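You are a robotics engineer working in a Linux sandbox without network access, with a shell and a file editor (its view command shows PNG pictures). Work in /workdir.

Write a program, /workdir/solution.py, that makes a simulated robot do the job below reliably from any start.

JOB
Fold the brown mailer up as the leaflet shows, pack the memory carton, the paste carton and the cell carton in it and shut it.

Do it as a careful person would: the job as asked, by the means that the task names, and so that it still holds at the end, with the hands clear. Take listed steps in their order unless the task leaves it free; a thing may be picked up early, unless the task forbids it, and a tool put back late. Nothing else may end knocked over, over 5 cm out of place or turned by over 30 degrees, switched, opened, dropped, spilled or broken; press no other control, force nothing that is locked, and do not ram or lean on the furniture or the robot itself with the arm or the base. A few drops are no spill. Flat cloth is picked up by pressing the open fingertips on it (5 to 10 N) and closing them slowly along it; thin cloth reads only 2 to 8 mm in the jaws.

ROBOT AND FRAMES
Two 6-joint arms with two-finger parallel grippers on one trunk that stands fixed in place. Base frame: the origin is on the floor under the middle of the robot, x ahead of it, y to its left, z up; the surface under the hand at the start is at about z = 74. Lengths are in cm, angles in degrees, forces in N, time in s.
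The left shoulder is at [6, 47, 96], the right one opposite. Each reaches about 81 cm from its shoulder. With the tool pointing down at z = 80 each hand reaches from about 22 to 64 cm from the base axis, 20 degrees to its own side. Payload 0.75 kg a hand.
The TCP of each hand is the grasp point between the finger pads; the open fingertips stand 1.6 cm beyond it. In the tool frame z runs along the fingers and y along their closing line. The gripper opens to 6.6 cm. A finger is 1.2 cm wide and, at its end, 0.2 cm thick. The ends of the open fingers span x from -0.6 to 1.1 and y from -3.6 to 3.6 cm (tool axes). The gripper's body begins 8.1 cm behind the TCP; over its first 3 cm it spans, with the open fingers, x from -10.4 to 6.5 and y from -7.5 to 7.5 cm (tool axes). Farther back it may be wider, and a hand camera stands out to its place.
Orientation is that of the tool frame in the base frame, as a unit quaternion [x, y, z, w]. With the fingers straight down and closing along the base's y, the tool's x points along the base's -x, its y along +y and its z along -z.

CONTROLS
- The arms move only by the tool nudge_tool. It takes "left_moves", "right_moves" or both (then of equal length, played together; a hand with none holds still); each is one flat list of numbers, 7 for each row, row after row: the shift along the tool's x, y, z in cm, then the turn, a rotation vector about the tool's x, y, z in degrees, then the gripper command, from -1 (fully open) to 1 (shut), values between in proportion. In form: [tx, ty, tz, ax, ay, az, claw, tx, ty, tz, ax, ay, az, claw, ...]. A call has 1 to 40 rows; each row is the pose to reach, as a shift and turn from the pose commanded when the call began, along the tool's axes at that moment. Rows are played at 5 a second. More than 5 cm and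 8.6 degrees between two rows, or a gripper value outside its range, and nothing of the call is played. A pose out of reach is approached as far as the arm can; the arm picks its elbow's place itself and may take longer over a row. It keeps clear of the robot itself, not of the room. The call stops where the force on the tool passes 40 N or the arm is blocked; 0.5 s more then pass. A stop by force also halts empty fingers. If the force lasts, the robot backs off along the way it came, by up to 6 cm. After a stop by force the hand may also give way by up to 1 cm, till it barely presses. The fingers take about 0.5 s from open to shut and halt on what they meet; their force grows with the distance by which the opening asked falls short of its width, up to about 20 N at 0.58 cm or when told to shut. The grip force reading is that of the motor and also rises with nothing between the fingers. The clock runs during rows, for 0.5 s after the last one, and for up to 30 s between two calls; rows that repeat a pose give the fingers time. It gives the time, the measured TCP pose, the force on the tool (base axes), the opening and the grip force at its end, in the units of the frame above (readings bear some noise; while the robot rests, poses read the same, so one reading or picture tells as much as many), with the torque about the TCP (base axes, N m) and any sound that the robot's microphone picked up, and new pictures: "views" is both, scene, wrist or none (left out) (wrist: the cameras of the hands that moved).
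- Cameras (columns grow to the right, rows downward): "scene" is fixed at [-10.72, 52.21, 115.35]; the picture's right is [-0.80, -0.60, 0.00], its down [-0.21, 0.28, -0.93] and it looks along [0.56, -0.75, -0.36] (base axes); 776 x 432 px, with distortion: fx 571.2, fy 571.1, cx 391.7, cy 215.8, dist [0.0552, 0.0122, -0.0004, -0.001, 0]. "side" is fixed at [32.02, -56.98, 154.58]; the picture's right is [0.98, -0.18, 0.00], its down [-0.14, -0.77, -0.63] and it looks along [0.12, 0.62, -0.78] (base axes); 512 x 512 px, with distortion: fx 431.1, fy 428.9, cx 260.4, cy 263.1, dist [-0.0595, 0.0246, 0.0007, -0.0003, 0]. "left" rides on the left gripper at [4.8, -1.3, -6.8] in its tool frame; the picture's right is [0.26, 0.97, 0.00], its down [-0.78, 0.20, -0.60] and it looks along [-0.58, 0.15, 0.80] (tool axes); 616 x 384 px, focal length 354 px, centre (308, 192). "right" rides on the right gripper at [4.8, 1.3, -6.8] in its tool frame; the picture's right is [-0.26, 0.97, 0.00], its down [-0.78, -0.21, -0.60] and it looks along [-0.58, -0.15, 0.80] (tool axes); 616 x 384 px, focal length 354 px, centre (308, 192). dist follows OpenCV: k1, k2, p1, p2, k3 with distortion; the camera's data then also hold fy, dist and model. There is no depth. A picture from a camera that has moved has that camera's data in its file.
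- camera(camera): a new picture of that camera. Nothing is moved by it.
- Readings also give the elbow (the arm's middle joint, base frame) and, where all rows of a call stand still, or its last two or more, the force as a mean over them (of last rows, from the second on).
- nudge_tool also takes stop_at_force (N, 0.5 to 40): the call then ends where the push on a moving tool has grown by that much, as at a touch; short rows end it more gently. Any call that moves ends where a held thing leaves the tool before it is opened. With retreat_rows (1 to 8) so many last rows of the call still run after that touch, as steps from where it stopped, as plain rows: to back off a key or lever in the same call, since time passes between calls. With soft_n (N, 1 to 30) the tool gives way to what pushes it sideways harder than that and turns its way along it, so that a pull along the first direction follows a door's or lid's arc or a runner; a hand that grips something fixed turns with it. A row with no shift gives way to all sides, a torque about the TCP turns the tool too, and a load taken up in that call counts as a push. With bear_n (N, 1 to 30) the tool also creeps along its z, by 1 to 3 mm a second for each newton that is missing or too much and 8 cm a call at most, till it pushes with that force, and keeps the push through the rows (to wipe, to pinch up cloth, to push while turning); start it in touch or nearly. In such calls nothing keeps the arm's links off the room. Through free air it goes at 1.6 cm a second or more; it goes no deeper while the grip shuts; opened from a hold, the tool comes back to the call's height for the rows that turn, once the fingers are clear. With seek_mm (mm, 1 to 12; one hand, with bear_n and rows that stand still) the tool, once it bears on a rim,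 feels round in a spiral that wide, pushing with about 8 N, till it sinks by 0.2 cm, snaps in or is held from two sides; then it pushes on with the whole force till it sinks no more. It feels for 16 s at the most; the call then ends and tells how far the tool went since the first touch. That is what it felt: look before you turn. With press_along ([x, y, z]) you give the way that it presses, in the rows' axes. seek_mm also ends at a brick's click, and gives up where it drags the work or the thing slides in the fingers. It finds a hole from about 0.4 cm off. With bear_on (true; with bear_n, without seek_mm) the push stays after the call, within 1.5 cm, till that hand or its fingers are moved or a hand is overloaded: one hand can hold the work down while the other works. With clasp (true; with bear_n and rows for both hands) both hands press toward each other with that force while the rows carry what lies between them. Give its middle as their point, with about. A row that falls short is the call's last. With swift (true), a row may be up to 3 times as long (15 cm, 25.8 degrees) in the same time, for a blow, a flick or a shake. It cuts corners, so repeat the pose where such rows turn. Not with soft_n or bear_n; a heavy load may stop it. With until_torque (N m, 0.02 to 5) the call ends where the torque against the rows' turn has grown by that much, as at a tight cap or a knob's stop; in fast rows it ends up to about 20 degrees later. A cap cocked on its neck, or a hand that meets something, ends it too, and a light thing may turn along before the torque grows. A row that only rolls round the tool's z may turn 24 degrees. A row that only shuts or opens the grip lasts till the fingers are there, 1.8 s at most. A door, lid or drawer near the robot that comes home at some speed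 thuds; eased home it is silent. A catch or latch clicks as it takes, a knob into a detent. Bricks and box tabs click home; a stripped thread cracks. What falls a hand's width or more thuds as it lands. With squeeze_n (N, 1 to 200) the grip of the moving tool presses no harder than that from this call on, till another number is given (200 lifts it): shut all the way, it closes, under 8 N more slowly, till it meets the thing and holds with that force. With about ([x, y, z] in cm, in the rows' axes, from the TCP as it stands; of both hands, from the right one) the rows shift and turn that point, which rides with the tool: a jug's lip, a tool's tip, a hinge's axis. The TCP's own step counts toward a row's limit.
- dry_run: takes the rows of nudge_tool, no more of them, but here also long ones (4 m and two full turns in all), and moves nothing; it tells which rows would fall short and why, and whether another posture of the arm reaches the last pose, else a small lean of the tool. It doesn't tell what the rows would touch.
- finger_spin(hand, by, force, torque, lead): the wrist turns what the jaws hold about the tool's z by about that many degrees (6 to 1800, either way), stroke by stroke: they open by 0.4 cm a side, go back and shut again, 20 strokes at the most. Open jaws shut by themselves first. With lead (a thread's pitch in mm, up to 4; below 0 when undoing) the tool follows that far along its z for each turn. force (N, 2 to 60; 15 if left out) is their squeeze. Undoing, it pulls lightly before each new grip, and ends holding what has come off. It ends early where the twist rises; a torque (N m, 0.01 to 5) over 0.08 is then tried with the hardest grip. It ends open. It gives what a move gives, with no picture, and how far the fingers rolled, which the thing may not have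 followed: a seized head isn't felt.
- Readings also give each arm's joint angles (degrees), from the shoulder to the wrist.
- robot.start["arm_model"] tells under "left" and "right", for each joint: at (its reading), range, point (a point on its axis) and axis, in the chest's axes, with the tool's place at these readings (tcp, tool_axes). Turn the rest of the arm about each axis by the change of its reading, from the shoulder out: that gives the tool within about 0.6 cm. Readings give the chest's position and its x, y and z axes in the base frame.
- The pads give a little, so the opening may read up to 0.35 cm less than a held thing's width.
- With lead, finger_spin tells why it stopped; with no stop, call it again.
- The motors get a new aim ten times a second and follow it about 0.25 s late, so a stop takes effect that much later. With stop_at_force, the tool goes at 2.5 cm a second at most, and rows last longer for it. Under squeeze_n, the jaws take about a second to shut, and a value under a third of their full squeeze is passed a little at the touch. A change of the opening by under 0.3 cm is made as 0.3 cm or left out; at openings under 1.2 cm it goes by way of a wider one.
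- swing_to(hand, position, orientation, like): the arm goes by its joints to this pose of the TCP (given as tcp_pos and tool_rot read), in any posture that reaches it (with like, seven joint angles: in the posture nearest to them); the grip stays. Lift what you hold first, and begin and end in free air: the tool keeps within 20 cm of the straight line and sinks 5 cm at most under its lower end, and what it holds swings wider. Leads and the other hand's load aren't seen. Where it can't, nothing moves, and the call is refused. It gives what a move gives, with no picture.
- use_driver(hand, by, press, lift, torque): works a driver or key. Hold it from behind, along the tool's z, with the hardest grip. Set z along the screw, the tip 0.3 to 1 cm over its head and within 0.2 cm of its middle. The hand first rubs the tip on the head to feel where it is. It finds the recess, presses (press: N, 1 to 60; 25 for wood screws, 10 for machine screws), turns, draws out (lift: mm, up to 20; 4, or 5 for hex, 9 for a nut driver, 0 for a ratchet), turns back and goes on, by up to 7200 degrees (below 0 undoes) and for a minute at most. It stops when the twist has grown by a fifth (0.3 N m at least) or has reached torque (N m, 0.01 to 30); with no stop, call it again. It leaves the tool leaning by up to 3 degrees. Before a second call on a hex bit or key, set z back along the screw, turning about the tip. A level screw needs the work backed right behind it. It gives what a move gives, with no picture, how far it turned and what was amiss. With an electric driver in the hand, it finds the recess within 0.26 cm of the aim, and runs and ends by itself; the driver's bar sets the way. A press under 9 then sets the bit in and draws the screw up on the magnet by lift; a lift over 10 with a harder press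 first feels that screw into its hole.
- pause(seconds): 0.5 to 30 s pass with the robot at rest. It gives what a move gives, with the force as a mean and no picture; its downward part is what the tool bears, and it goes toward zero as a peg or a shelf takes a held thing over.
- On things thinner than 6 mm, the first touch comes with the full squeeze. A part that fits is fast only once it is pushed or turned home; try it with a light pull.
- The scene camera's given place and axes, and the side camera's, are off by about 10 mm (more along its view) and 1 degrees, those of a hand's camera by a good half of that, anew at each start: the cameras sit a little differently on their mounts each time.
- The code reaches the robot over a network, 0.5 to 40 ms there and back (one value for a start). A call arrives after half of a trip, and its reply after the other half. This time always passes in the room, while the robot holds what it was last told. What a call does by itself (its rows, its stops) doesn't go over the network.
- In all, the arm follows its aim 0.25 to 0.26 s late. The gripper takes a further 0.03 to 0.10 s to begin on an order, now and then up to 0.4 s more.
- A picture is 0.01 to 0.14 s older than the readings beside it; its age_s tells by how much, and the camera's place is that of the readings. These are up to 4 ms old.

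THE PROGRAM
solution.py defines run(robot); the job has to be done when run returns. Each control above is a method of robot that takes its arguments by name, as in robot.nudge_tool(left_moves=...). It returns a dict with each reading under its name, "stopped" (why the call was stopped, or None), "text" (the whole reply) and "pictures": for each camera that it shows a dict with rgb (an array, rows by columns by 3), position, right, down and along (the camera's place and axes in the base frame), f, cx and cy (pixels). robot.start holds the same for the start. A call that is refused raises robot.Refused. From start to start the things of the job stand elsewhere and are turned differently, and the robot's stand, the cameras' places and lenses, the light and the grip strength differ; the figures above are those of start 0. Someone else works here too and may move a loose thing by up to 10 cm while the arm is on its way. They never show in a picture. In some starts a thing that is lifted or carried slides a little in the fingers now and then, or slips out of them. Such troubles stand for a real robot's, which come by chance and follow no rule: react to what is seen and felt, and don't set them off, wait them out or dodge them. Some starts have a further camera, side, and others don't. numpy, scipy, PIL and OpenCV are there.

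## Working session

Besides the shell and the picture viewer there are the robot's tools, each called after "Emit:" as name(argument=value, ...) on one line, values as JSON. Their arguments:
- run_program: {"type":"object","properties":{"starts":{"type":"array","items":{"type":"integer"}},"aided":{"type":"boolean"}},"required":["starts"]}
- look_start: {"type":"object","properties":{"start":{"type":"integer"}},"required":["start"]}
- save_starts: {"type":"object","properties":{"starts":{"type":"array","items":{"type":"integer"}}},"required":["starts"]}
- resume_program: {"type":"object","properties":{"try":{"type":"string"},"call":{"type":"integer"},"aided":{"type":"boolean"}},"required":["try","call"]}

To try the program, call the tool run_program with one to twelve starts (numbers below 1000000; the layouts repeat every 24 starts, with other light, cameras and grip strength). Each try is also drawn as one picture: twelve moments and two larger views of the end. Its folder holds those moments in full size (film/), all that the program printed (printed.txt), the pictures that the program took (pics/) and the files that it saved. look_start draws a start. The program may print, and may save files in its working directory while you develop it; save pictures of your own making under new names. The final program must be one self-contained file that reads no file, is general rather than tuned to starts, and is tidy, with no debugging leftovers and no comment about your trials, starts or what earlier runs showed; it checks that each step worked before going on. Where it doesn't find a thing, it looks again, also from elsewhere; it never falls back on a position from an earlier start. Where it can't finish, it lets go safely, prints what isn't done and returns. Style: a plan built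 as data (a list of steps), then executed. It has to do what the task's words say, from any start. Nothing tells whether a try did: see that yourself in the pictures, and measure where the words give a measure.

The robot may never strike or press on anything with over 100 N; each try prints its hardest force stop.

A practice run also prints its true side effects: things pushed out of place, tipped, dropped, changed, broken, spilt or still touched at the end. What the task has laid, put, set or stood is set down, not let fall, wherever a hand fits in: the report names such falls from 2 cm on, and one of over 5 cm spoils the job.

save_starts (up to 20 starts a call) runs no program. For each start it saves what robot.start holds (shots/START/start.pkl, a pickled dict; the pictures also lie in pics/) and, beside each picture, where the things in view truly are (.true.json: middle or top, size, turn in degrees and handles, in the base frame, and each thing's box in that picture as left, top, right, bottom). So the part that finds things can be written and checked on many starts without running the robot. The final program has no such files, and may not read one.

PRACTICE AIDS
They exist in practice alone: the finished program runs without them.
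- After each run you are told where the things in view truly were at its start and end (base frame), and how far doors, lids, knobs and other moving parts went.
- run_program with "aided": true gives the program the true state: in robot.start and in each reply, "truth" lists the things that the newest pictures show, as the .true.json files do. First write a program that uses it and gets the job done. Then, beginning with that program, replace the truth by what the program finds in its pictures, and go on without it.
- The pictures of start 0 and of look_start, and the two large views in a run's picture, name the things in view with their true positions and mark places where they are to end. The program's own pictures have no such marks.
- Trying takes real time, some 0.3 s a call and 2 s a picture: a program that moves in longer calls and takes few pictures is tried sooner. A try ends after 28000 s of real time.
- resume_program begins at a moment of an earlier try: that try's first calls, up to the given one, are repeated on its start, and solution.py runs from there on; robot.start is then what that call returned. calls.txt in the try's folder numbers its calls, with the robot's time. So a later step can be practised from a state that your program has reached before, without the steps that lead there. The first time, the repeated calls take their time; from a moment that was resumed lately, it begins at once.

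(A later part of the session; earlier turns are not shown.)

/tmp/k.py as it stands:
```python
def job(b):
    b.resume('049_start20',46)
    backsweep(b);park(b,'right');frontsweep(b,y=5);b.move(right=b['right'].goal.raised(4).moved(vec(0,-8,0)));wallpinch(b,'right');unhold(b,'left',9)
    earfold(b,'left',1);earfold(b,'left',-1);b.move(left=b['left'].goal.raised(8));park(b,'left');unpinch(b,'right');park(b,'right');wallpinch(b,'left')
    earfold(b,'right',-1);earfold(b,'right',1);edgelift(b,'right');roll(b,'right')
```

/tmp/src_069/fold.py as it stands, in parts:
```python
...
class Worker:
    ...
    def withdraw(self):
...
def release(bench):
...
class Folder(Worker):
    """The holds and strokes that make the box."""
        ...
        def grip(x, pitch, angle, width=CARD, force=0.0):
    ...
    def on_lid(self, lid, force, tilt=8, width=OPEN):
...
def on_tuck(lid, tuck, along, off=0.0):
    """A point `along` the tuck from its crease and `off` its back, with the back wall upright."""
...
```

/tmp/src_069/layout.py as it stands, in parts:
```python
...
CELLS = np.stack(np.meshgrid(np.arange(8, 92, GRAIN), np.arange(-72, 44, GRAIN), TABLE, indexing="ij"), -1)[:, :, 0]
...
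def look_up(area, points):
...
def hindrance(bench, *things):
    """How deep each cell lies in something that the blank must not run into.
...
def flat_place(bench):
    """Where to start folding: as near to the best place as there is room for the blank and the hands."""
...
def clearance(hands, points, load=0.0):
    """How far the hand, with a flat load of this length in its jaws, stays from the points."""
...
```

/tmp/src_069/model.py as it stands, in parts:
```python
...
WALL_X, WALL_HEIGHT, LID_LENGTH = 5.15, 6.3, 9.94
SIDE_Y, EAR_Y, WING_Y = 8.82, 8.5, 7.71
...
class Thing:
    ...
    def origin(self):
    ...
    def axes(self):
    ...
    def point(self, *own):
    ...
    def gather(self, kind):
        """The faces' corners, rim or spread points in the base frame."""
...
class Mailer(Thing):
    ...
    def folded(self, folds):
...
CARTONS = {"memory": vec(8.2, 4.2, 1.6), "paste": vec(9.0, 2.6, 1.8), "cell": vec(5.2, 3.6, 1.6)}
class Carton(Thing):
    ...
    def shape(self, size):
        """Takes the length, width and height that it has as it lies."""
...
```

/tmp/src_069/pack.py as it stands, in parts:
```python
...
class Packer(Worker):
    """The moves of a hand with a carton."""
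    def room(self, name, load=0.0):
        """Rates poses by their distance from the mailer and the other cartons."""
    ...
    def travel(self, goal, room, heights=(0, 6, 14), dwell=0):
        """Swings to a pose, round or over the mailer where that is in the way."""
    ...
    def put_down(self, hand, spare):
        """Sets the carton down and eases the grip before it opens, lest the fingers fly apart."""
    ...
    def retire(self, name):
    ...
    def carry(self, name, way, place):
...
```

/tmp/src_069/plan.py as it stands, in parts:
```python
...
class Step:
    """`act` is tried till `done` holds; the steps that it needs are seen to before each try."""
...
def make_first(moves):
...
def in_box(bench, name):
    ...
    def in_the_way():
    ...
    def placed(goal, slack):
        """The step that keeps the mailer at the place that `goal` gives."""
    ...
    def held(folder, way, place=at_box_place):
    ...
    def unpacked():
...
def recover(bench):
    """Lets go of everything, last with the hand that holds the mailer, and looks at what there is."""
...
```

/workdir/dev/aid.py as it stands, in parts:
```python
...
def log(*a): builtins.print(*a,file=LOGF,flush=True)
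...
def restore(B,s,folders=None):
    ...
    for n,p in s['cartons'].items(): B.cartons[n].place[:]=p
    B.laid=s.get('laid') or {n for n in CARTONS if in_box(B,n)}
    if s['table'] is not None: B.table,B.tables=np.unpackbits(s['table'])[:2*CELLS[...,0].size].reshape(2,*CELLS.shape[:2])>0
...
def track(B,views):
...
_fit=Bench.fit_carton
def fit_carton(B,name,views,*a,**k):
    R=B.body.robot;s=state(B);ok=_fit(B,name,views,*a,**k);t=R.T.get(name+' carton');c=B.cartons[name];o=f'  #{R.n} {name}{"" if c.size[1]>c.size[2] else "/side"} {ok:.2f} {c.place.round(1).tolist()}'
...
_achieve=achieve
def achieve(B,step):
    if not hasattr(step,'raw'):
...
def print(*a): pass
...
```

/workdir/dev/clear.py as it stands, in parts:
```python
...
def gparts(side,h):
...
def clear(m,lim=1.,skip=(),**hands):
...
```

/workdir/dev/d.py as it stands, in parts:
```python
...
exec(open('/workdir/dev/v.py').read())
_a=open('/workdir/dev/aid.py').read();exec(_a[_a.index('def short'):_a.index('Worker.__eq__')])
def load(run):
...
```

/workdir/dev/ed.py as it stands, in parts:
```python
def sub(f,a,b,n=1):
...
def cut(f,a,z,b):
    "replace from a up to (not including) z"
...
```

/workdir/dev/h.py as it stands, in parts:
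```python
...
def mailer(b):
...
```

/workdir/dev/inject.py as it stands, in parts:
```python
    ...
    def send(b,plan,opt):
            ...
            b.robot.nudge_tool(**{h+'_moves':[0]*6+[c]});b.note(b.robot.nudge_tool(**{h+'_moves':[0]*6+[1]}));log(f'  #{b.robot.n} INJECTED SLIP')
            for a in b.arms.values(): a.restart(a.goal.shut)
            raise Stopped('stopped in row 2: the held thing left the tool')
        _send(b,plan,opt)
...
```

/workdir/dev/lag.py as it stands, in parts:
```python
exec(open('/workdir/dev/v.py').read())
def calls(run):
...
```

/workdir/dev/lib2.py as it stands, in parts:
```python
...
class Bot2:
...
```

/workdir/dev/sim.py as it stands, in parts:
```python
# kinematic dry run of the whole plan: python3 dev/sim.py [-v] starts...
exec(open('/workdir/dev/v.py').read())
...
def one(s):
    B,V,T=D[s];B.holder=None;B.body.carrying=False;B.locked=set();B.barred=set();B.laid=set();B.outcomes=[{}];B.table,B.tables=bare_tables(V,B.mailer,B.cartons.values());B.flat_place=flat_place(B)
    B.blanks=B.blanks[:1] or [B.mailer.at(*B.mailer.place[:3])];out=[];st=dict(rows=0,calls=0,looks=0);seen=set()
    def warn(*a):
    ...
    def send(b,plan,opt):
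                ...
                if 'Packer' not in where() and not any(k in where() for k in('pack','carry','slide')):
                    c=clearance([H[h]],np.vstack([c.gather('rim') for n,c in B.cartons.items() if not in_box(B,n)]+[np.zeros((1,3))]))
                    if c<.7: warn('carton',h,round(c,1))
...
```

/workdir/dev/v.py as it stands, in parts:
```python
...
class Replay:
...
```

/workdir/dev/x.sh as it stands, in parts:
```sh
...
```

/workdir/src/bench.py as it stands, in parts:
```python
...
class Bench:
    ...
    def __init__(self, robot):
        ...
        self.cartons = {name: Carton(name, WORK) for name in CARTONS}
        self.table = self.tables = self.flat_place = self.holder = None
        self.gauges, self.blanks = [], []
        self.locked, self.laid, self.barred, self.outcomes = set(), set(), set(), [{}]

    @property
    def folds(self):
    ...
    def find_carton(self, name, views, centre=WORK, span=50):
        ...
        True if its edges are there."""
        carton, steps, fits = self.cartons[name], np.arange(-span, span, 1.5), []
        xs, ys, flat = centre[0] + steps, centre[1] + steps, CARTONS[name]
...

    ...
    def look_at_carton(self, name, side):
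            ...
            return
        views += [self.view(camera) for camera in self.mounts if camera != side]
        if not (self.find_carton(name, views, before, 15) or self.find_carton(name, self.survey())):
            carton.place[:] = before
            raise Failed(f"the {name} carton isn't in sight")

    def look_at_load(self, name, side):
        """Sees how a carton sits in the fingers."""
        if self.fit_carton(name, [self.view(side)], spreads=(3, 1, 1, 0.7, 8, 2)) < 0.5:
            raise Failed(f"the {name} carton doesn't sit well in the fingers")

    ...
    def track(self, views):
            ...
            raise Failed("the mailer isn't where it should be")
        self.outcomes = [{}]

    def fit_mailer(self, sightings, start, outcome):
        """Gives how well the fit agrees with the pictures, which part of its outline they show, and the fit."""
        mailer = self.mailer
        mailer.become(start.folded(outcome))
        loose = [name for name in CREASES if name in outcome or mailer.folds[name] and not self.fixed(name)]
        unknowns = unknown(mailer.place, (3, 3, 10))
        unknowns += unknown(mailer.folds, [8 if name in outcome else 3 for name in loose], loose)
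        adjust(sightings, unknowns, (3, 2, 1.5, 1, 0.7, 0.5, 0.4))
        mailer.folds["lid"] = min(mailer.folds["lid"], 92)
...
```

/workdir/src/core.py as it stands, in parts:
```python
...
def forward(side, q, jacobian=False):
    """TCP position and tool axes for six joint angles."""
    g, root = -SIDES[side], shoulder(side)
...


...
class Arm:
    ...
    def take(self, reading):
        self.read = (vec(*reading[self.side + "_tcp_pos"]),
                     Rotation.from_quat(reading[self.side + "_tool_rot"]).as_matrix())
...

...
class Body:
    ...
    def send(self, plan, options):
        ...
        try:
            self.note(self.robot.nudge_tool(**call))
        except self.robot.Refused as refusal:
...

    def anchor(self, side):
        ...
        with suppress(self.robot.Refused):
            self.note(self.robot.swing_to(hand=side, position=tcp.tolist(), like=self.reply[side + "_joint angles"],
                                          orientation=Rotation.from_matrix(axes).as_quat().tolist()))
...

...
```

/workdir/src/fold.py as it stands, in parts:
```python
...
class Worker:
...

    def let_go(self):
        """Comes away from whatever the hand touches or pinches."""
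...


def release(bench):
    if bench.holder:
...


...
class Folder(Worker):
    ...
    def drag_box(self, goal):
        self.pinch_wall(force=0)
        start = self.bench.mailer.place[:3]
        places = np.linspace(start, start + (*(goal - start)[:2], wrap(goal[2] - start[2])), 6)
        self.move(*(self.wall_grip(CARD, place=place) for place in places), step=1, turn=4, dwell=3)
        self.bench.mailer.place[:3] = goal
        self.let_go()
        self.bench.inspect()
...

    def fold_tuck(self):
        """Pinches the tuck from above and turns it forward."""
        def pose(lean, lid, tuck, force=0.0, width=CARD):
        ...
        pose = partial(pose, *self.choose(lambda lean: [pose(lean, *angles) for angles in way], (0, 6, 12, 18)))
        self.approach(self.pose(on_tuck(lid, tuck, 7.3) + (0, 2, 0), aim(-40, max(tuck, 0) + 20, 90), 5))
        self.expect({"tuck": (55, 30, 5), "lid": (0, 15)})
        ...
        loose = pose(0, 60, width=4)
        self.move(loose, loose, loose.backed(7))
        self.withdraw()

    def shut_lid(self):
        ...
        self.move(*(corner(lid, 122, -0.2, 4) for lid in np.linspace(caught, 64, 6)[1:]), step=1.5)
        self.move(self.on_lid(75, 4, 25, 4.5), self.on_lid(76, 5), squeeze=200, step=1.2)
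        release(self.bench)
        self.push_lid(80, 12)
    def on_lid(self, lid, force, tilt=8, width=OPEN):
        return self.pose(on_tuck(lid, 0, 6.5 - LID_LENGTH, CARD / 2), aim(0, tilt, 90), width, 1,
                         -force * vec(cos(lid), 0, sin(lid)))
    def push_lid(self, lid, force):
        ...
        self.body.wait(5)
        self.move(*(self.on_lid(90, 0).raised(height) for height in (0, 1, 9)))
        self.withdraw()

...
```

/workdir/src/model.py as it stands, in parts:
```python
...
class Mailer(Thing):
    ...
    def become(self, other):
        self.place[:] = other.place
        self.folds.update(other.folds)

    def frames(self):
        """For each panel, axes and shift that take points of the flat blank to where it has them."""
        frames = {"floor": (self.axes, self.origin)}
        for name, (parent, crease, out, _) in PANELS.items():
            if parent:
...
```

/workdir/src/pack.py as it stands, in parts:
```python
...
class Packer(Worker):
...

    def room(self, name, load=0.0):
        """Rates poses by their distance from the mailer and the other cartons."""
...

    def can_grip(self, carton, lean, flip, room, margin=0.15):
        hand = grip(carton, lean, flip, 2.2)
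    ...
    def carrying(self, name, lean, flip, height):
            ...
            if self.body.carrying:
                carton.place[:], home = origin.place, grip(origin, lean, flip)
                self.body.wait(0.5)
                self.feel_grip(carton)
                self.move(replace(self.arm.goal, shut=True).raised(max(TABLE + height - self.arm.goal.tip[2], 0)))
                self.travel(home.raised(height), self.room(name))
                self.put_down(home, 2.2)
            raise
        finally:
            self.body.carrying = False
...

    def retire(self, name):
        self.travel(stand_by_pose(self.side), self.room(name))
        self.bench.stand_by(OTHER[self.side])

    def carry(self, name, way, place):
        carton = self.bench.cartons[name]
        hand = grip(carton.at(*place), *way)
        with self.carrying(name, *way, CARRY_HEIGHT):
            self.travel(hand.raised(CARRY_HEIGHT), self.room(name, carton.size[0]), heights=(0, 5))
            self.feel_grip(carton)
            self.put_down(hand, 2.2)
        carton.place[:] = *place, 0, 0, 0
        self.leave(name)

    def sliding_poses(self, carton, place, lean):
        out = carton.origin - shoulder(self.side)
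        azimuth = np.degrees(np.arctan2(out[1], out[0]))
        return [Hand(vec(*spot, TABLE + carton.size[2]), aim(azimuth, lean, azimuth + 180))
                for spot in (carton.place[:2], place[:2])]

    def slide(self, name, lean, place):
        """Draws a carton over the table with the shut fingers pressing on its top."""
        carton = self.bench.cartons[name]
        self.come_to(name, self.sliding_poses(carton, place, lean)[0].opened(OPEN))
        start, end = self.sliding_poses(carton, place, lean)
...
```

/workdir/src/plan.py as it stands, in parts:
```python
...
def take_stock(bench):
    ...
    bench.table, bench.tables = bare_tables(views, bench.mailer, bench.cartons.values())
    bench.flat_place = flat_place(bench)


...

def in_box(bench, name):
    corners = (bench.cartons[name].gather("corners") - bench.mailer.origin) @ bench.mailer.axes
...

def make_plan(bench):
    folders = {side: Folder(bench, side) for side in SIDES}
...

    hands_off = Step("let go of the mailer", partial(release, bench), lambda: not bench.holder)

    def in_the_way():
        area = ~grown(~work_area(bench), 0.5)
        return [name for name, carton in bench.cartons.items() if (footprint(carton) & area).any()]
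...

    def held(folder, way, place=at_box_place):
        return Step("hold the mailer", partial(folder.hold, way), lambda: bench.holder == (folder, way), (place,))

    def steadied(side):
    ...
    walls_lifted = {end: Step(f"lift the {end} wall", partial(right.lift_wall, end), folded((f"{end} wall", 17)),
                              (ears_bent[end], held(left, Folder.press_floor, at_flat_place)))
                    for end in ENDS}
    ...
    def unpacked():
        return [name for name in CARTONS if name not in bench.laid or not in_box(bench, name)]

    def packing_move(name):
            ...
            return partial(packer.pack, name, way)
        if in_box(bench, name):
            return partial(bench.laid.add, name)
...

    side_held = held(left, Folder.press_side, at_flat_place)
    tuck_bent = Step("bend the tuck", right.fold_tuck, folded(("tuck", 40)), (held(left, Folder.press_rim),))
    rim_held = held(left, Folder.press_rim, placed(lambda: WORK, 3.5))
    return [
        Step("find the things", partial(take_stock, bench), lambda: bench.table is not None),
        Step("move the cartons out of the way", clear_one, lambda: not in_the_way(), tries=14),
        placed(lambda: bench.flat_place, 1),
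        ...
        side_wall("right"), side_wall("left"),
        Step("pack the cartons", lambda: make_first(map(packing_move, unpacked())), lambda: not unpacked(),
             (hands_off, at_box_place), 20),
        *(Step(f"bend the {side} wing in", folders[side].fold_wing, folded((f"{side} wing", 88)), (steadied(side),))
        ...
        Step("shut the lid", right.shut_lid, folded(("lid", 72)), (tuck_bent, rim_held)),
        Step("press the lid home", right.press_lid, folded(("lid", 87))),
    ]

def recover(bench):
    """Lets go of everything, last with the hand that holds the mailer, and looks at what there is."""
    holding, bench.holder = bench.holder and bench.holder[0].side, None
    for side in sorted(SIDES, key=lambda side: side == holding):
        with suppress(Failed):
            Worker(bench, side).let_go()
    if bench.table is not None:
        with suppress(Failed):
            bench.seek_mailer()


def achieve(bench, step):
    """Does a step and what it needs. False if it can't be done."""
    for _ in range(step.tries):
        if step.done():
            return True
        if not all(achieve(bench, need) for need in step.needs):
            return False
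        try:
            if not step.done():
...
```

```bash
cd /workdir; cat > /tmp/e1.py <<'E'
exec(open('/workdir/dev/ed.py').read())
# --- model: cartons in the box
sub('model','''        self.folds.update(other.folds)
''','''        self.folds.update(other.folds)

    def holds(self, thing):
        corners = (thing.gather("corners") - self.origin) @ self.axes
        return (np.abs(corners) < (WALL_X + 0.5, SIDE_Y, WALL_HEIGHT)).all()
''')
# --- bench
sub('bench','''        self.table = self.tables = self.flat_place = self.holder = None
        self.gauges, self.blanks = [], []
        self.locked, self.laid, self.barred, self.outcomes = set(), set(), set(), [{}]
''','''        self.table = self.tables = self.flat_place = self.holder = None
        self.clutter = np.zeros(CELLS.shape[:2], bool)
        self.gauges, self.blanks, self.outcomes = [], [], [{}]
        self.locked, self.laid, self.lost, self.barred = set(), set(), set(), set()
''')
cut('bench','''        carton, steps, fits = self.cartons[name], np.arange''','''    def fit_carton(''','''        carton, steps = self.cartons[name], np.arange(-span, span, 1.5)
        xs, ys, flat = centre[0] + steps, centre[1] + steps, CARTONS[name]
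        fits = [(0.5, carton.place.copy(), carton.size)]
        carton.shape(flat)
        search(carton, views, xs[(xs > 18) & (xs < 80)], ys, np.arange(0, 180, 22.5))
        start, attitudes = carton.place.copy(), [(flat, (), 0), (flat[[0, 2, 1]], (), 0.1)]
        if (np.abs((carton.origin - self.mailer.origin) @ self.mailer.axes)[:2] < (9, 12)).all():
            attitudes.append((flat, (3, 30, 30), 0.05))
        for size, askew, doubt in attitudes:
            carton.shape(size)
            carton.place[:] = start
            seen = self.fit_carton(name, views, (0, 45, 90, 135), (40, 3, 3, *askew))
            if carton.gather("corners")[:, 2].min() > TABLE - 0.7:
                fits.append((seen - doubt, carton.place.copy(), size))
        seen, carton.place[:], size = max(fits, key=lambda fit: fit[0])
        carton.shape(size)
        return seen > 0.5

''')
cut('bench','''        views += [self.view(camera) for camera in self.mounts if camera != side]''','''    def look_at_load''','''        carton.place[:] = before
        views += [self.view(camera) for camera in self.mounts if camera != side]
        if not self.find_carton(name, views, before, 15):
            self.lost.add(name)
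            raise Failed(f"the {name} carton isn't in sight")

''')
sub('bench','''        self.outcomes = [{}]

    def fit_mailer''','''        self.outcomes = [{}]
        self.take_along(before)

    def take_along(self, before):
        """The cartons that the mailer held where it was before have gone with it."""
        for carton in filter(before.holds, self.cartons.values()):
            carton.place[:2] = self.mailer.point(*(carton.origin - before.origin) @ before.axes)[:2]
            carton.place[2] += self.mailer.place[2] - before.place[2]

    def fit_mailer''')
# --- fold
cut('fold','''    def let_go(self):''','''def release(''','''    def loosen(self):
        """Comes away from whatever the hand touches or pinches."""
        hand = self.arm.goal
        if hand.tip[2] < TABLE + STAND_BY[0][2] - 1 or hand.shut or self.arm.width < 1:
            loose = hand.opened(min(self.arm.width + 3, OPEN) if hand.shut else hand.width)
            back = 3 if hand.shut else 0
            self.move(hand.raised(0), loose, loose, loose.backed(back).raised(2),
                      loose.backed(back + 2).raised(7), squeeze=200)

    def let_go(self):
        self.loosen()
        self.bench.stand_by(self.side)


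''')
sub('fold','''        start = self.bench.mailer.place[:3]
        places = np.linspace(start, start''','''        before = self.bench.mailer.folded({})
        start = before.place[:3]
        places = np.linspace(start, start''')
sub('fold','''        self.bench.mailer.place[:3] = goal
''','''        self.bench.mailer.place[:3] = places[-1]
        self.bench.take_along(before)
''')
sub('fold','''    def fold_tuck(self):
''','''    def view_profile(self):
        """Withdraws by way of a place from which the lid and the tuck show from the side."""
        self.swing(self.pose((1, 17, 16), aim(-90, 30, 75), OPEN), dwell=3)
        profile = self.bench.view(self.side)
        self.bench.stand_by(self.side)
        self.bench.track([profile, *map(self.bench.view, self.bench.mounts)])

    def fold_tuck(self):
''')
sub('fold','aim(-40, max(tuck, 0) + 20, 90), 5))','aim(-35, max(tuck + 10, 20), 90), 5))')
sub('fold','''        self.move(loose, loose, loose.backed(7))
        self.withdraw()''','''        self.move(loose, loose, loose.backed(7))
        self.view_profile()''')
sub('fold','''        self.move(self.on_lid(75, 4, 25, 4.5), self.on_lid(76, 5), squeeze=200, step=1.2)
''','''        self.move(self.on_lid(68, 4, 15, 4.2), self.on_lid(70, 5, 0, 4.8), self.on_lid(76, 5, 0), squeeze=200, step=1.2)
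''')
sub('fold','''for height in (0, 1, 9)))
        self.withdraw()''','''for height in (0, 1, 9)))
        self.view_profile()''')
# --- pack
cut('pack','''    def room(self, name, load=0.0):''','''    def can_grip''','''    def room(self, name=None, load=0.0):
        """Rates poses by their distance from the mailer and the other cartons.
        The gripper may come low only over the free table."""
        things = [self.bench.mailer] + [carton for carton in self.bench.cartons.values() if carton.name != name]
        points = np.vstack([thing.gather("rim")[::2] for thing in things] + [self.bench.mailer.gather("spread")])
        points = points[points[:, 2] > TABLE + 0.6]

        def rate(hands):
            corners = np.vstack([hand.tcp + HAND_CORNERS @ hand.axes.T for hand in hands])
            if look_up(self.bench.clutter, corners[corners[:, 2] < TABLE + 5]).any():
                return -1.0
            return clearance(hands, points, load) - 0.2

        return rate

''')
sub('pack','''                carton.place[:], home = origin.place, grip(origin, lean, flip)
                self.body.wait(0.5)
''','''                carton.place[:], home = origin.place, grip(origin, lean, flip)
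                self.bench.lost.add(name)
                self.body.wait(0.5)
''')
sub('pack','''                self.put_down(home, 2.2)
            raise''','''                self.put_down(home, 2.2)
                self.bench.lost.remove(name)
            raise''')
cut('pack','''    def retire(self, name):''','''    def carry(''','''    def retire(self, name):
        self.travel(stand_by_pose(self.side), self.room(name))
        self.bench.stand_by(OTHER[self.side])

    def escape(self):
        """Goes to stand by from wherever a trouble has left the hand."""
        try:
            self.travel(stand_by_pose(self.side), self.room())
        except Unreachable:
            self.bench.stand_by(self.side)

    def seek(self, name):
        """Looks for a carton in the box and, if it isn't there, all over the table."""
        bench, views = self.bench, []
        if bench.locked:
            bench.step_aside(OTHER[self.side])
            for y in (3, -3):
                self.travel(self.pose((-2, y, 11), aim(0, 15, 0), OPEN), self.room(name), dwell=3)
                views.append(bench.view(self.side))
            self.retire(name)
        if views and bench.find_carton(name, views, bench.mailer.place, 9) or bench.find_carton(name, bench.survey()):
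            bench.lost.remove(name)

''')
# --- plan
sub('plan','''    bench.flat_place = flat_place(bench)
''','''    bench.flat_place, bench.clutter = flat_place(bench), hindrance(bench) > 0
''')
cut('plan','def in_box(','def make_plan','')
sub('plan','''    def held(folder, way, place=at_box_place):
        return Step("hold the mailer", partial(folder.hold, way), lambda: bench.holder == (folder, way), (place,))
''','''    def held(folder, way, needs=(at_box_place,)):
        return Step("hold the mailer", partial(folder.hold, way), lambda: bench.holder == (folder, way), needs)
''')
sub('plan','held(left, Folder.press_floor, at_flat_place)','held(left, Folder.press_floor, (at_flat_place,))')
sub('plan','held(left, Folder.press_side, at_flat_place)','held(left, Folder.press_side, (at_flat_place,))')
sub('plan','held(left, Folder.press_rim, placed(lambda: WORK, 3.5))','held(left, Folder.press_rim, ())')
sub('plan','not in bench.laid or not in_box(bench, name)]','not in bench.laid or not bench.mailer.holds(bench.cartons[name])]')
sub('plan','        if in_box(bench, name):','        if bench.mailer.holds(bench.cartons[name]):')
sub('plan','''not bench.holder)

''','''not bench.holder)
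    in_sight = Step("look for a carton", lambda: packer.seek(min(bench.lost)), lambda: not bench.lost)

''')
sub('plan','lambda: not in_the_way(), tries=14),','lambda: not (bench.lost or in_the_way()), (in_sight,), 14),')
sub('plan','''lambda: make_first(map(packing_move, unpacked())), lambda: not unpacked(),
             (hands_off, at_box_place), 20),''','''lambda: make_first(map(packing_move, unpacked())),
             lambda: not (bench.lost or unpacked()), (hands_off, in_sight, at_box_place), 20),''')
sub('plan','folded(("lid", 87))','folded(("lid", 84))')
cut('plan','def recover(','def achieve','''def recover(bench):
    """Lets go of everything and looks at what there is. The hand that holds the mailer
    goes last; else the one goes first that is farther over on the other's side."""
    holding, bench.holder = bench.holder and bench.holder[0].side, None
    hands = [Packer(bench, side) for side in SIDES]
    hands.sort(key=lambda hand: (hand.side == holding, SIDES[hand.side] * (hand.arm.goal.tip[1] - WORK[1])))
    for hand in hands:
        with suppress(Failed):
            hand.loosen()
        for _ in range(3):
            with suppress(Failed):
                hand.escape()
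                break
    if bench.table is not None:
        with suppress(Failed):
            bench.seek_mailer()


''')
# --- dev
sub('dev/aid.py',"if in_box(B,n)}","if B.mailer.holds(B.cartons[n])}")
sub('dev/aid.py',">0\n    for h,d",">0;B.clutter=hindrance(B)>0\n    for h,d")
sub('dev/inject.py',"            for a in b.arms.values(): a.restart(a.goal.shut)\n","            b[h].restart(True);b.anchor(h)\n")
sub('dev/sim.py',"in_box(B,n)","B.mailer.holds(c)")
sub('dev/sim.py',"B,V,T=D[s];B.holder=None;","B,V,T=D[s];B.lost=set();Body.anchor=lambda b,h:0\n    for a in B.body.arms.values(): a.anchored=True\n    for v in V:\n        if not hasattr(v,'cover'): v.cover=np.where(v.masked,0,np.inf)\n    B.holder=None;")
sub('dev/sim.py',"out=[];st=","B.clutter=hindrance(B)>0;out=[];st=")
E
python3 /tmp/e1.py && grep -n in_box src/*.py dev/{aid,sim,te,k,inject}.py; cd dev; time OMP_NUM_THREADS=1 python3 sim.py -v 2 14 2>&1 | tail -20
```

```text
2 [ 41. -10.] 846s 338c 192p cpu39 lcarry:m(15,0)>[56,15,0] rcarry:p(15,0)>[66,-30,44] lcarry:c(25,180)>[54,8,185] [fold_ear carton left 0.3] lcarry:m(15,0)>[38,8,20] rpack:m(15,0) rpack:p(15,0) lslide:c30>[54,9,185] lcarry:c(15,180)>[38,8,205] rpack:c(15,180) [shut_lid ARMS 1.1] [shut_lid/release/let_go/loosen ARMS 0.3] [shut_lid/release/let_go ARMS 2.2] [shut_lid/push_lid/view_profile near right 0.2] 
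14 [ 41. -10.] 875s 340c 192p cpu41 lslide:m30>[53,9,24] lcarry:m(15,0)>[56,10,4] rcarry:p(25,0)>[68,-28,52] rcarry:c(45,0)>[56,-40,24] lcarry:m(15,0)>[38,8,24] rpack:m(15,0) rcarry:p(25,0)>[66,-28,52] rpack:p(15,0) rpack:c(15,0) [shut_lid ARMS 1.1] [shut_lid/release/let_go/loosen ARMS 0.3] [shut_lid/release/let_go ARMS 2.2] [shut_lid/push_lid/view_profile near right 0.2] 
real	0m47.944s
user	1m17.971s
sys	0m8.215s
```

```bash
cd /workdir; cat dev/clear.py | head -60; cat > /tmp/q1.py <<'E'
exec(open('/workdir/dev/k.py').read())
from scipy.spatial import cKDTree
B=fresh_bench({**BOX,'left wing':98,'right wing':98,'tuck':55});L=Folder(B,'left');R=Folder(B,'right')
hold=L.pose((-0.7,8.2,6.9),aim(-90,40,-90),5.8)
def dist(l,r):
    G=gparts('left',l);H=gparts('right',r)
    best=min((cKDTree(a).query(b)[0].min(),n,m) for n,a in G.items() for m,b in H.items());return round(best[0],1),best[1],best[2]
ls=[hold,hold.raised(2),hold.backed(2).raised(7)]
for nm,p in (('old75',R.on_lid(75,4,25,4.5)),('old76',R.on_lid(76,5)),('n68',R.on_lid(68,4,15,4.2)),('n70',R.on_lid(70,5,0,4.8)),('n76',R.on_lid(76,5,0))):
    print(nm,(p.tip-B.mailer.origin).round(1),[dist(l,p) for l in ls])
E
OMP_NUM_THREADS=1 python3 /tmp/q1.py
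```

```text
# offline clearance + drawing; exec after core/model
def _box(x,y,z,n=1.2):
    g=[np.linspace(a,b,max(2,int(abs(b-a)/n)+1)) for a,b in(x,y,z)];P=np.stack(np.meshgrid(*g,indexing='ij'),-1).reshape(-1,3)
    return P[np.any([(P[:,i]==g[i][0])|(P[:,i]==g[i][-1]) for i in range(3)],0)]
def gparts(side,h):
    parts={};w=h.width/2
    for s in(1,-1):
        for nm,Z in(('tip',np.arange(1.6,-.5,-.4)),('fin',np.arange(-.8,-8.1,-.6))):
            P=[]
            for z in Z:
                f=lambda v:np.interp(-z,[-1.6,2.09,5.5,8.1],v)
                for x in np.linspace(f([-.17,-1.49,-3,-3]),f([.8,1.59,3,3]),5):
                    for y in(f([0,0,0,0]),f([.26,1.74,2.6,2.8])): P.append((x,s*(w+y),z))
            parts[nm+'+-'[s<0]]=np.array(P)
    c=-1.3*SIDES[side]
    parts['rail']=_box((-3,3),(-7.5,7.5),(-10,-8.1));parts['body']=_box((-3.5,3.5),(-3.5,3.5),(-20,-8.1));parts['cube']=_box((3.5,6.4),(c-2.2,c+2.2),(-10,-6.8));parts['mount']=_box((-11,-3.5),(-3,3),(-14,-11))
    out={k:h.tcp+P@h.axes.T for k,P in parts.items()}
    q=inverse(side,h.tcp,h.axes)
    if q is not None:
        _,pts=forward(side,q,True);a,b=pts[3],pts[2];d=unit(b-a);u=unit(np.cross(d,[0,0,1]));v=np.cross(d,u)
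        out['arm']=np.array([a+d*t+3*(u*cos(k)+v*sin(k)) for t in range(-2,30,2) for k in range(0,360,45)])
    return out
def pdist(m,name,P):
    R,o=m.frames()[name];L=(P-o)@R;poly=np.array(PANELS[name][3],float);a=poly;b=np.roll(poly,-1,0);e=b-a
    t=np.clip(((L[:,None,:2]-a)*e).sum(2)/(e*e).sum(1),0,1);d=np.linalg.norm(L[:,None,:2]-a-t[...,None]*e,axis=2).min(1)
    cr=e[:,0]*(L[:,None,1]-a[:,1])-e[:,1]*(L[:,None,0]-a[:,0]);ins=(cr>=-1e-9).all(1)|(cr<=1e-9).all(1);d[ins]=0
    z=L[:,2]-.15;D=np.hypot(d,z)-.15
    if ins.any() and z[ins].min()<-.15 and z[ins].max()>.15 and np.abs(z[ins]).min()<.45: return -min(-z[ins].min(),z[ins].max())-.15
    return D.min()
def clear(m,lim=1.,skip=(),**hands):
    out=[];G={s:gparts(s,h) for s,h in hands.items()}
    for s,g in G.items():
        for k,P in g.items():
            if not k.startswith('tip') and P[:,2].min()-74<lim: out.append((P[:,2].min()-74,s[0]+k,'table'))
            for n in PANELS:
                if k.startswith('tip') and n in skip: continue
                d=pdist(m,n,P)
                if d<(lim if k[:3] not in('tip','fin') else .3): out.append((d,s[0]+k,''.join(w[0] for w in n.split()).upper() if n not in('floor','tuck') and 'wing' not in n else n))
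    if len(G)==2:
        from scipy.spatial import cKDTree
        for k,P in G['left'].items():
            for j,Q_ in G['right'].items():
                d=cKDTree(P).query(Q_)[0].min()
                if d<2.5: out.append((d,'l'+k,'r'+j))
    return ' '.join(f'{a}/{b}:{d:.1f}' for d,a,b in sorted(out)[:6])
def draw(m,views=((200,30),(270,10),(180,89)),size=330,span=46,label='',**hands):
    ims=[]
    for az,el in views:
        f=-(heading(az+m.turn)*cos(el)+vec(0,0,sin(el)));r=unit(np.cross(f,[0,0,1]));d=np.cross(f,r);c=m.origin+vec(0,0,8);im=np.full((size,size,3),255,np.uint8)
        pr=lambda P:(np.c_[(P-c)@r,(P-c)@d]*size/span+size/2).astype(np.int32);it=[]
        for n in PANELS:
            P=m.outline(n);sh=.6+.4*abs(m.frame(n)[0][:,2]@unit(vec(.3,.5,.8)));it.append((((P-c)@f).mean(),pr(P),(90*sh,160*sh,220*sh)))
        for s,h in hands.items():
            g=gparts(s,h)
            for k in'+-': g['fin'+k]=np.vstack([g['fin'+k],g.pop('tip'+k)])
            for k,P in g.items(): it.append((((P-c)@f).mean(),cv2.convexHull(pr(P))[:,0],(200,120,90) if s=='left' else (110,170,110)))
        for _,p,col in sorted(it,key=lambda t:-t[0]):
            o=im.copy();cv2.fillPoly(o,[p],col);im=cv2.addWeighted(o,.7,im,.3,0);cv2.polylines(im,[p],True,(0,0,0))
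        cv2.putText(im,label,(3,14),0,.45,(0,0,200));ims.append(im)
    return np.hstack(ims)
old75 [-1.1  0.   8.3] [(np.float64(2.6), 'rail', 'mount'), (np.float64(1.4), 'rail', 'mount'), (np.float64(0.3), 'fin+', 'mount')]
old76 [-1.1  0.   8.2] [(np.float64(1.8), 'cube', 'mount'), (np.float64(1.6), 'cube', 'mount'), (np.float64(0.1), 'fin+', 'mount')]
n68 [-0.8  0.   9. ] [(np.float64(2.4), 'cube', 'mount'), (np.float64(1.7), 'cube', 'mount'), (np.float64(0.3), 'fin+', 'mount')]
n70 [-0.9  0.   8.8] [(np.float64(1.7), 'cube', 'mount'), (np.float64(0.4), 'cube', 'mount'), (np.float64(0.4), 'cube', 'mount')]
n76 [-1.1  0.   8.2] [(np.float64(1.1), 'cube', 'mount'), (np.float64(0.4), 'cube', 'mount'), (np.float64(0.3), 'fin+', 'mount')]
```

```bash
cd /workdir; cat > /tmp/e2.py <<'E'
exec(open('/workdir/dev/ed.py').read())
sub('fold','''            back = 3 if hand.shut else 0
            self.move(hand.raised(0), loose, loose, loose.backed(back).raised(2),
                      loose.backed(back + 2).raised(7), squeeze=200)
''','''            self.move(hand.raised(0), loose, loose, loose.backed(3).raised(1.5), loose.backed(7).raised(5), squeeze=200)
''')
sub('fold','''aim(0, tilt, 90), width, 1,''','''rot_y(-tilt) @ aim(-90, 7, 90), width, 1,''')
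E
python3 /tmp/e2.py; cat >> /tmp/q1.py <<'E'
print()
ls=[hold,hold.backed(3).raised(1.5),hold.backed(7).raised(5)]
for nm,p in (('n68',R.on_lid(68,4,15,4.2)),('n70',R.on_lid(70,5,0,4.8)),('n76',R.on_lid(76,5,0))):
    print(nm,[dist(l,p) for l in ls],B.body['right'].ease([p]))
for lid,tilt,w in((68,15,4.2),(70,0,4.8),(76,0,6.6),(80,8,6.6),(90,8,6.6)):
    m=B.mailer.folded({'lid':lid,'tuck':100});print(lid,clear(m,skip=('lid',),right=R.on_lid(lid,4,tilt,w)),(R.on_lid(lid,4,tilt,w).by_finger(1).tip-m.origin).round(1))
prof=R.pose((1,17,16),aim(-90,30,75),OPEN)
for nm,folds,st in(('tuck',{'tuck':55},R.pose(on_tuck(0,60,2)+(0,2,0),rot_y(-60)@aim(-90,6,90),4).backed(7)),('shut',{'lid':90,'tuck':90},R.on_lid(90,0).raised(9)),('open',{'lid':30,'tuck':60},R.on_lid(90,0).raised(9))):
    m=B.mailer.folded(folds);A=B.body['right']
    print(nm,[c for h in A.flight(st,prof)+A.flight(prof,stand_by_pose('right')) if (c:=clear(m,lim=2,right=h,left=hold if nm=='tuck' else stand_by_pose('left'),skip=()))][-12:])
E
OMP_NUM_THREADS=1 python3 /tmp/q1.py | tail -n +6 | sed 's/np.float64//g'
```

```text
n68 [((3.8), 'cube', 'mount'), ((2.8), 'cube', 'mount'), ((4.5), 'fin+', 'mount')] 1.0
n70 [((3.3), 'cube', 'mount'), ((2.0), 'cube', 'mount'), ((4.5), 'cube', 'mount')] 1.0
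n76 [((2.7), 'cube', 'mount'), ((1.6), 'cube', 'mount'), ((4.4), 'fin+', 'mount')] 1.0
68 rtip+/tuck:0.2 [-4.9  0.   7.9]
70  [-5.7  0.   8.8]
76  [-7.7 -0.   8.2]
80  [-7.8 -0.   6.8]
90  [-7.9 -0.   5.7]
tuck ['ltip+/LWT:-0.0 ltip-/LWT:-0.0 ltip-/LOW:0.1 ltip+/LOW:0.1 ltip+/LIW:0.2 ltip-/LIW:0.2', 'ltip+/LWT:-0.0 ltip-/LWT:-0.0 ltip-/LOW:0.1 ltip+/LOW:0.1 ltip+/LIW:0.2 ltip-/LIW:0.2', 'ltip+/LWT:-0.0 ltip-/LWT:-0.0 ltip-/LOW:0.1 ltip+/LOW:0.1 ltip+/LIW:0.2 ltip-/LIW:0.2', 'ltip+/LWT:-0.0 ltip-/LWT:-0.0 ltip-/LOW:0.1 ltip+/LOW:0.1 ltip+/LIW:0.2 ltip-/LIW:0.2', 'ltip+/LWT:-0.0 ltip-/LWT:-0.0 ltip-/LOW:0.1 ltip+/LOW:0.1 ltip+/LIW:0.2 ltip-/LIW:0.2', 'ltip+/LWT:-0.0 ltip-/LWT:-0.0 ltip-/LOW:0.1 ltip+/LOW:0.1 ltip+/LIW:0.2 ltip-/LIW:0.2', 'ltip+/LWT:-0.0 ltip-/LWT:-0.0 ltip-/LOW:0.1 ltip+/LOW:0.1 ltip+/LIW:0.2 ltip-/LIW:0.2', 'ltip+/LWT:-0.0 ltip-/LWT:-0.0 ltip-/LOW:0.1 ltip+/LOW:0.1 ltip+/LIW:0.2 ltip-/LIW:0.2', 'ltip+/LWT:-0.0 ltip-/LWT:-0.0 ltip-/LOW:0.1 ltip+/LOW:0.1 ltip+/LIW:0.2 ltip-/LIW:0.2', 'ltip+/LWT:-0.0 ltip-/LWT:-0.0 ltip-/LOW:0.1 ltip+/LOW:0.1 ltip+/LIW:0.2 ltip-/LIW:0.2', 'ltip+/LWT:-0.0 ltip-/LWT:-0.0 ltip-/LOW:0.1 ltip+/LOW:0.1 ltip+/LIW:0.2 ltip-/LIW:0.2', 'ltip+/LWT:-0.0 ltip-/LWT:-0.0 ltip-/LOW:0.1 ltip+/LOW:0.1 ltip+/LIW:0.2 ltip-/LIW:0.2']
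shut []
open ['rtip-/tuck:0.3', 'rtip-/tuck:0.3 rtip-/L:0.3']
```

```bash
cd /workdir; cat > /tmp/cfg.py <<'E'
UPTO='move the cartons out of the way'
E
dev/x.sh /tmp/cfg.py dev/aid.py; python3 -m py_compile solution.py && echo ok
```

```text
ok
```

Emit:
run_program(starts=[141], aided=true)

```text
start 141: the program ran to its end; ended at 24 s after 25 calls; force stops 0; side effects: none; picture: runs/070_start141/film.png
truly, at the start (base frame, cm): brown mailer middle [37.4, -30.7, 74.1], turned -78.0 degrees; memory carton middle [28.0, -1.7, 74.8], turned 27.0 degrees; brown mailer inside top [37.8, -30.6, 74.3], turned -78.0 degrees; paste carton middle [51.2, -3.7, 74.9], turned 102.0 degrees; cell carton middle [59.6, -4.8, 74.8], turned -177.0 degrees; brown mailer front wall middle [29.3, -32.5, 74.1], turned to 0.0 degrees (shut 90.0, open 0.0); brown mailer right front ear middle [31.7, -42.9, 74.1], turned to -0.0 degrees (shut 90.0, open 0.0); brown mailer right outer wall middle [39.9, -42.4, 74.1], turned to -0.0 degrees (shut 90.0, open 0.0); brown mailer right wall top middle [40.7, -45.8, 74.1], turned to -0.0 degrees (shut 90.0, open 0.0); brown mailer back wall middle [45.5, -28.9, 74.1], turned to -0.0 degrees (shut 90.0, open 0.0); brown mailer right back ear middle [47.6, -39.5, 74.1], turned to 0.0 degrees (shut 90.0, open 0.0); brown mailer left front ear middle [27.1, -21.9, 74.1], turned to -0.0 degrees (shut 90.0, open 0.0); brown mailer right inner wall middle [41.4, -49.1, 74.1], turned to -0.0 degrees (shut 90.0, open 0.0); brown mailer left outer wall middle [34.8, -19.0, 74.1], turned to -0.0 degrees (shut 90.0, open 0.0); brown mailer left back ear middle [43.1, -18.4, 74.1], turned to 0.0 degrees (shut 90.0,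 open 0.0); brown mailer left wall top middle [34.1, -15.6, 74.1], turned to -0.0 degrees (shut 90.0, open 0.0)
truly, at the end (base frame, cm): brown mailer middle [37.4, -30.7, 74.1], turned -78.0 degrees; memory carton middle [28.0, -1.7, 74.8], turned 27.0 degrees; brown mailer inside top [37.8, -30.6, 74.3], turned -78.0 degrees; paste carton middle [51.2, -3.7, 74.9], turned 102.0 degrees; cell carton middle [59.6, -4.8, 74.8], turned -177.0 degrees; brown mailer front wall middle [29.3, -32.5, 74.1], turned to 0.0 degrees (shut 90.0, open 0.0); brown mailer back wall middle [45.5, -28.9, 74.1], turned to -0.0 degrees (shut 90.0, open 0.0); brown mailer right outer wall middle [39.9, -42.4, 74.1], turned to -0.0 degrees (shut 90.0, open 0.0); brown mailer right front ear middle [31.7, -42.9, 74.1], turned to -0.0 degrees (shut 90.0, open 0.0); brown mailer left outer wall middle [34.8, -19.0, 74.1], turned to -0.0 degrees (shut 90.0, open 0.0); brown mailer right back ear middle [47.6, -39.5, 74.1], turned to 0.0 degrees (shut 90.0, open 0.0); brown mailer left front ear middle [27.1, -21.9, 74.1], turned to -0.0 degrees (shut 90.0, open 0.0); brown mailer left back ear middle [43.1, -18.4, 74.1], turned to 0.0 degrees (shut 90.0, open 0.0); brown mailer right wall top middle [40.7, -45.8, 74.1], turned to -0.0 degrees (shut 90.0, open 0.0); brown mailer left wall top middle [34.1, -15.6, 74.1], turned to -0.0 degrees (shut 90.0, open 0.0); brown mailer lid middle [53.4, -27.2, 74.1], turned to -0.0 degrees (shut 90.0, open 0.0)
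truly, parts that move: brown mailer front wall turns from 90 (shut) to 0 (open) degrees: 0 at the start, 0 to 0 on the way, 0 at the end; brown mailer right front ear turns from 90 (shut) to 0 (open) degrees: -0 at the start, -0 to -0 on the way, -0 at the end; brown mailer right outer wall turns from 90 (shut) to 0 (open) degrees: -0 at the start, -0 to -0 on the way, -0 at the end; brown mailer right wall top turns from 90 (shut) to 0 (open) degrees: -0 at the start, -0 to -0 on the way, -0 at the end; brown mailer back wall turns from 90 (shut) to 0 (open) degrees: -0 at the start, -0 to -0 on the way, -0 at the end; brown mailer right back ear turns from 90 (shut) to 0 (open) degrees: 0 at the start, 0 to 0 on the way, 0 at the end; brown mailer left front ear turns from 90 (shut) to 0 (open) degrees: -0 at the start, -0 to -0 on the way, -0 at the end; brown mailer right inner wall turns from 90 (shut) to 0 (open) degrees: -0 at the start, -0 to -0 on the way, -0 at the end
END
```

```bash
cd /workdir; cat runs/070_start141/log.txt; cat > /tmp/q2.py <<'E'
exec(open('/workdir/dev/v.py').read())
for run in('069_start141','070_start141'):
    R=Replay(run);print(run)
    for n,name,k,e,T in R.log[1:26]:
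        if name=='swing_to': print(n,k['hand'],np.round(k['position'],2),e[k['hand']+'_tcp_pos'],e['text'][:200].replace('\n',' | '))
        if name=='nudge_tool': print(n,e['left_tcp_pos'],e['right_tcp_pos'])
E
OMP_NUM_THREADS=1 python3 /tmp/q2.py
```

```text
#0 find the things
  #25 memory 0.91 [28.1,-1.8,26.7,0.0,0.0,0.0] e[0.1,-0.1,0.0,-0.3] tilt0
  #25 memory/side 0.39 [28.3,-1.7,186.6,0.0,0.0,0.0] e[0.3,-0.0,1.3,-20.4] tilt0
  #25 paste 0.99 [51.3,-3.8,281.3,0.0,0.0,0.0] e[0.1,-0.1,0.0,-0.7] tilt0
  #25 paste/side 0.80 [50.9,-3.9,101.3,0.0,0.0,0.0] e[-0.3,-0.2,0.4,-0.7] tilt0
  #25 cell 0.89 [59.7,-4.9,1.0,0.0,0.0,0.0] e[0.1,-0.1,0.0,-2.0] tilt0
  #25 cell/side 0.38 [58.3,-4.1,76.9,0.0,0.0,0.0] e[-1.3,0.7,1.0,73.9] tilt0
#25 END
069_start141
1 [38.84, 12.83, 99.11] [39.38, -33.14, 99.53]
5 [36.86, 15.0, 99.0] [37.03, -34.97, 99.36]
8 [39.34, 8.12, 89.53] [39.3, -27.66, 90.4]
11 [37.55, 6.04, 88.64] [37.4, -25.67, 89.3]
14 [39.09, 11.31, 93.85] [39.12, -31.09, 94.46]
17 [44.67, 11.59, 96.87] [44.63, -31.44, 97.29]
20 [37.34, 11.83, 92.75] [37.44, -31.59, 93.59]
23 [36.21, 40.38, 99.92] [37.25, -31.53, 93.63]
24 [36.07, 40.45, 99.9] [27.33, -2.5, 82.33]
070_start141
1 left [39.67 59.78 93.37] [39.66, 59.78, 93.23] time_s: 0.9 | left_tcp_pos: [39.66, 59.78, 93.23] | left_tool_rot: [-0.002, 1.0, -0.006, -0.015] | left_wrist_force: [0.9, 0.2, 2.2] | left_wrist_torque: [0.0, 0.0, 0.0] | left_grip_width: 6.59 | left_gripper_for
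2 right [ 33.32 -36.05 106.15] [33.34, -36.05, 106.11] time_s: 1.6 | left_tcp_pos: [39.64, 59.77, 93.21] | left_tool_rot: [-0.002, 1.0, -0.006, -0.015] | left_wrist_force: [0.0, 0.6, 3.0] | left_wrist_torque: [-0.02, 0.01, 0.01] | left_grip_width: 6.59 | left_gripper
3 [38.74, 12.79, 98.83] [39.23, -33.19, 98.99]
8 [36.76, 15.01, 98.75] [36.77, -35.04, 98.83]
11 [39.13, 8.04, 89.27] [39.01, -27.9, 89.76]
14 [37.08, 5.89, 88.42] [37.14, -25.84, 88.79]
17 [38.93, 11.24, 93.58] [38.81, -31.14, 93.95]
20 [44.53, 11.5, 96.56] [44.5, -31.55, 96.68]
23 [37.1, 11.79, 92.49] [37.08, -31.66, 93.04]
```

```bash
cd /workdir; cat > /tmp/cfg.py <<'E'
NOSIDE={147,154,161,166}
SLIP={144:[('memory','pack',None,.1)],149:[('paste','carry','travel',.6),('cell','pack',None,.9)],164:[('paste','pack','travel',.5)]}
E
dev/x.sh /tmp/cfg.py dev/aid.py dev/inject.py; python3 -m py_compile solution.py && echo ok; rm -rf /tmp/src_071; cp -r src /tmp/src_071
```

```text
ok
```

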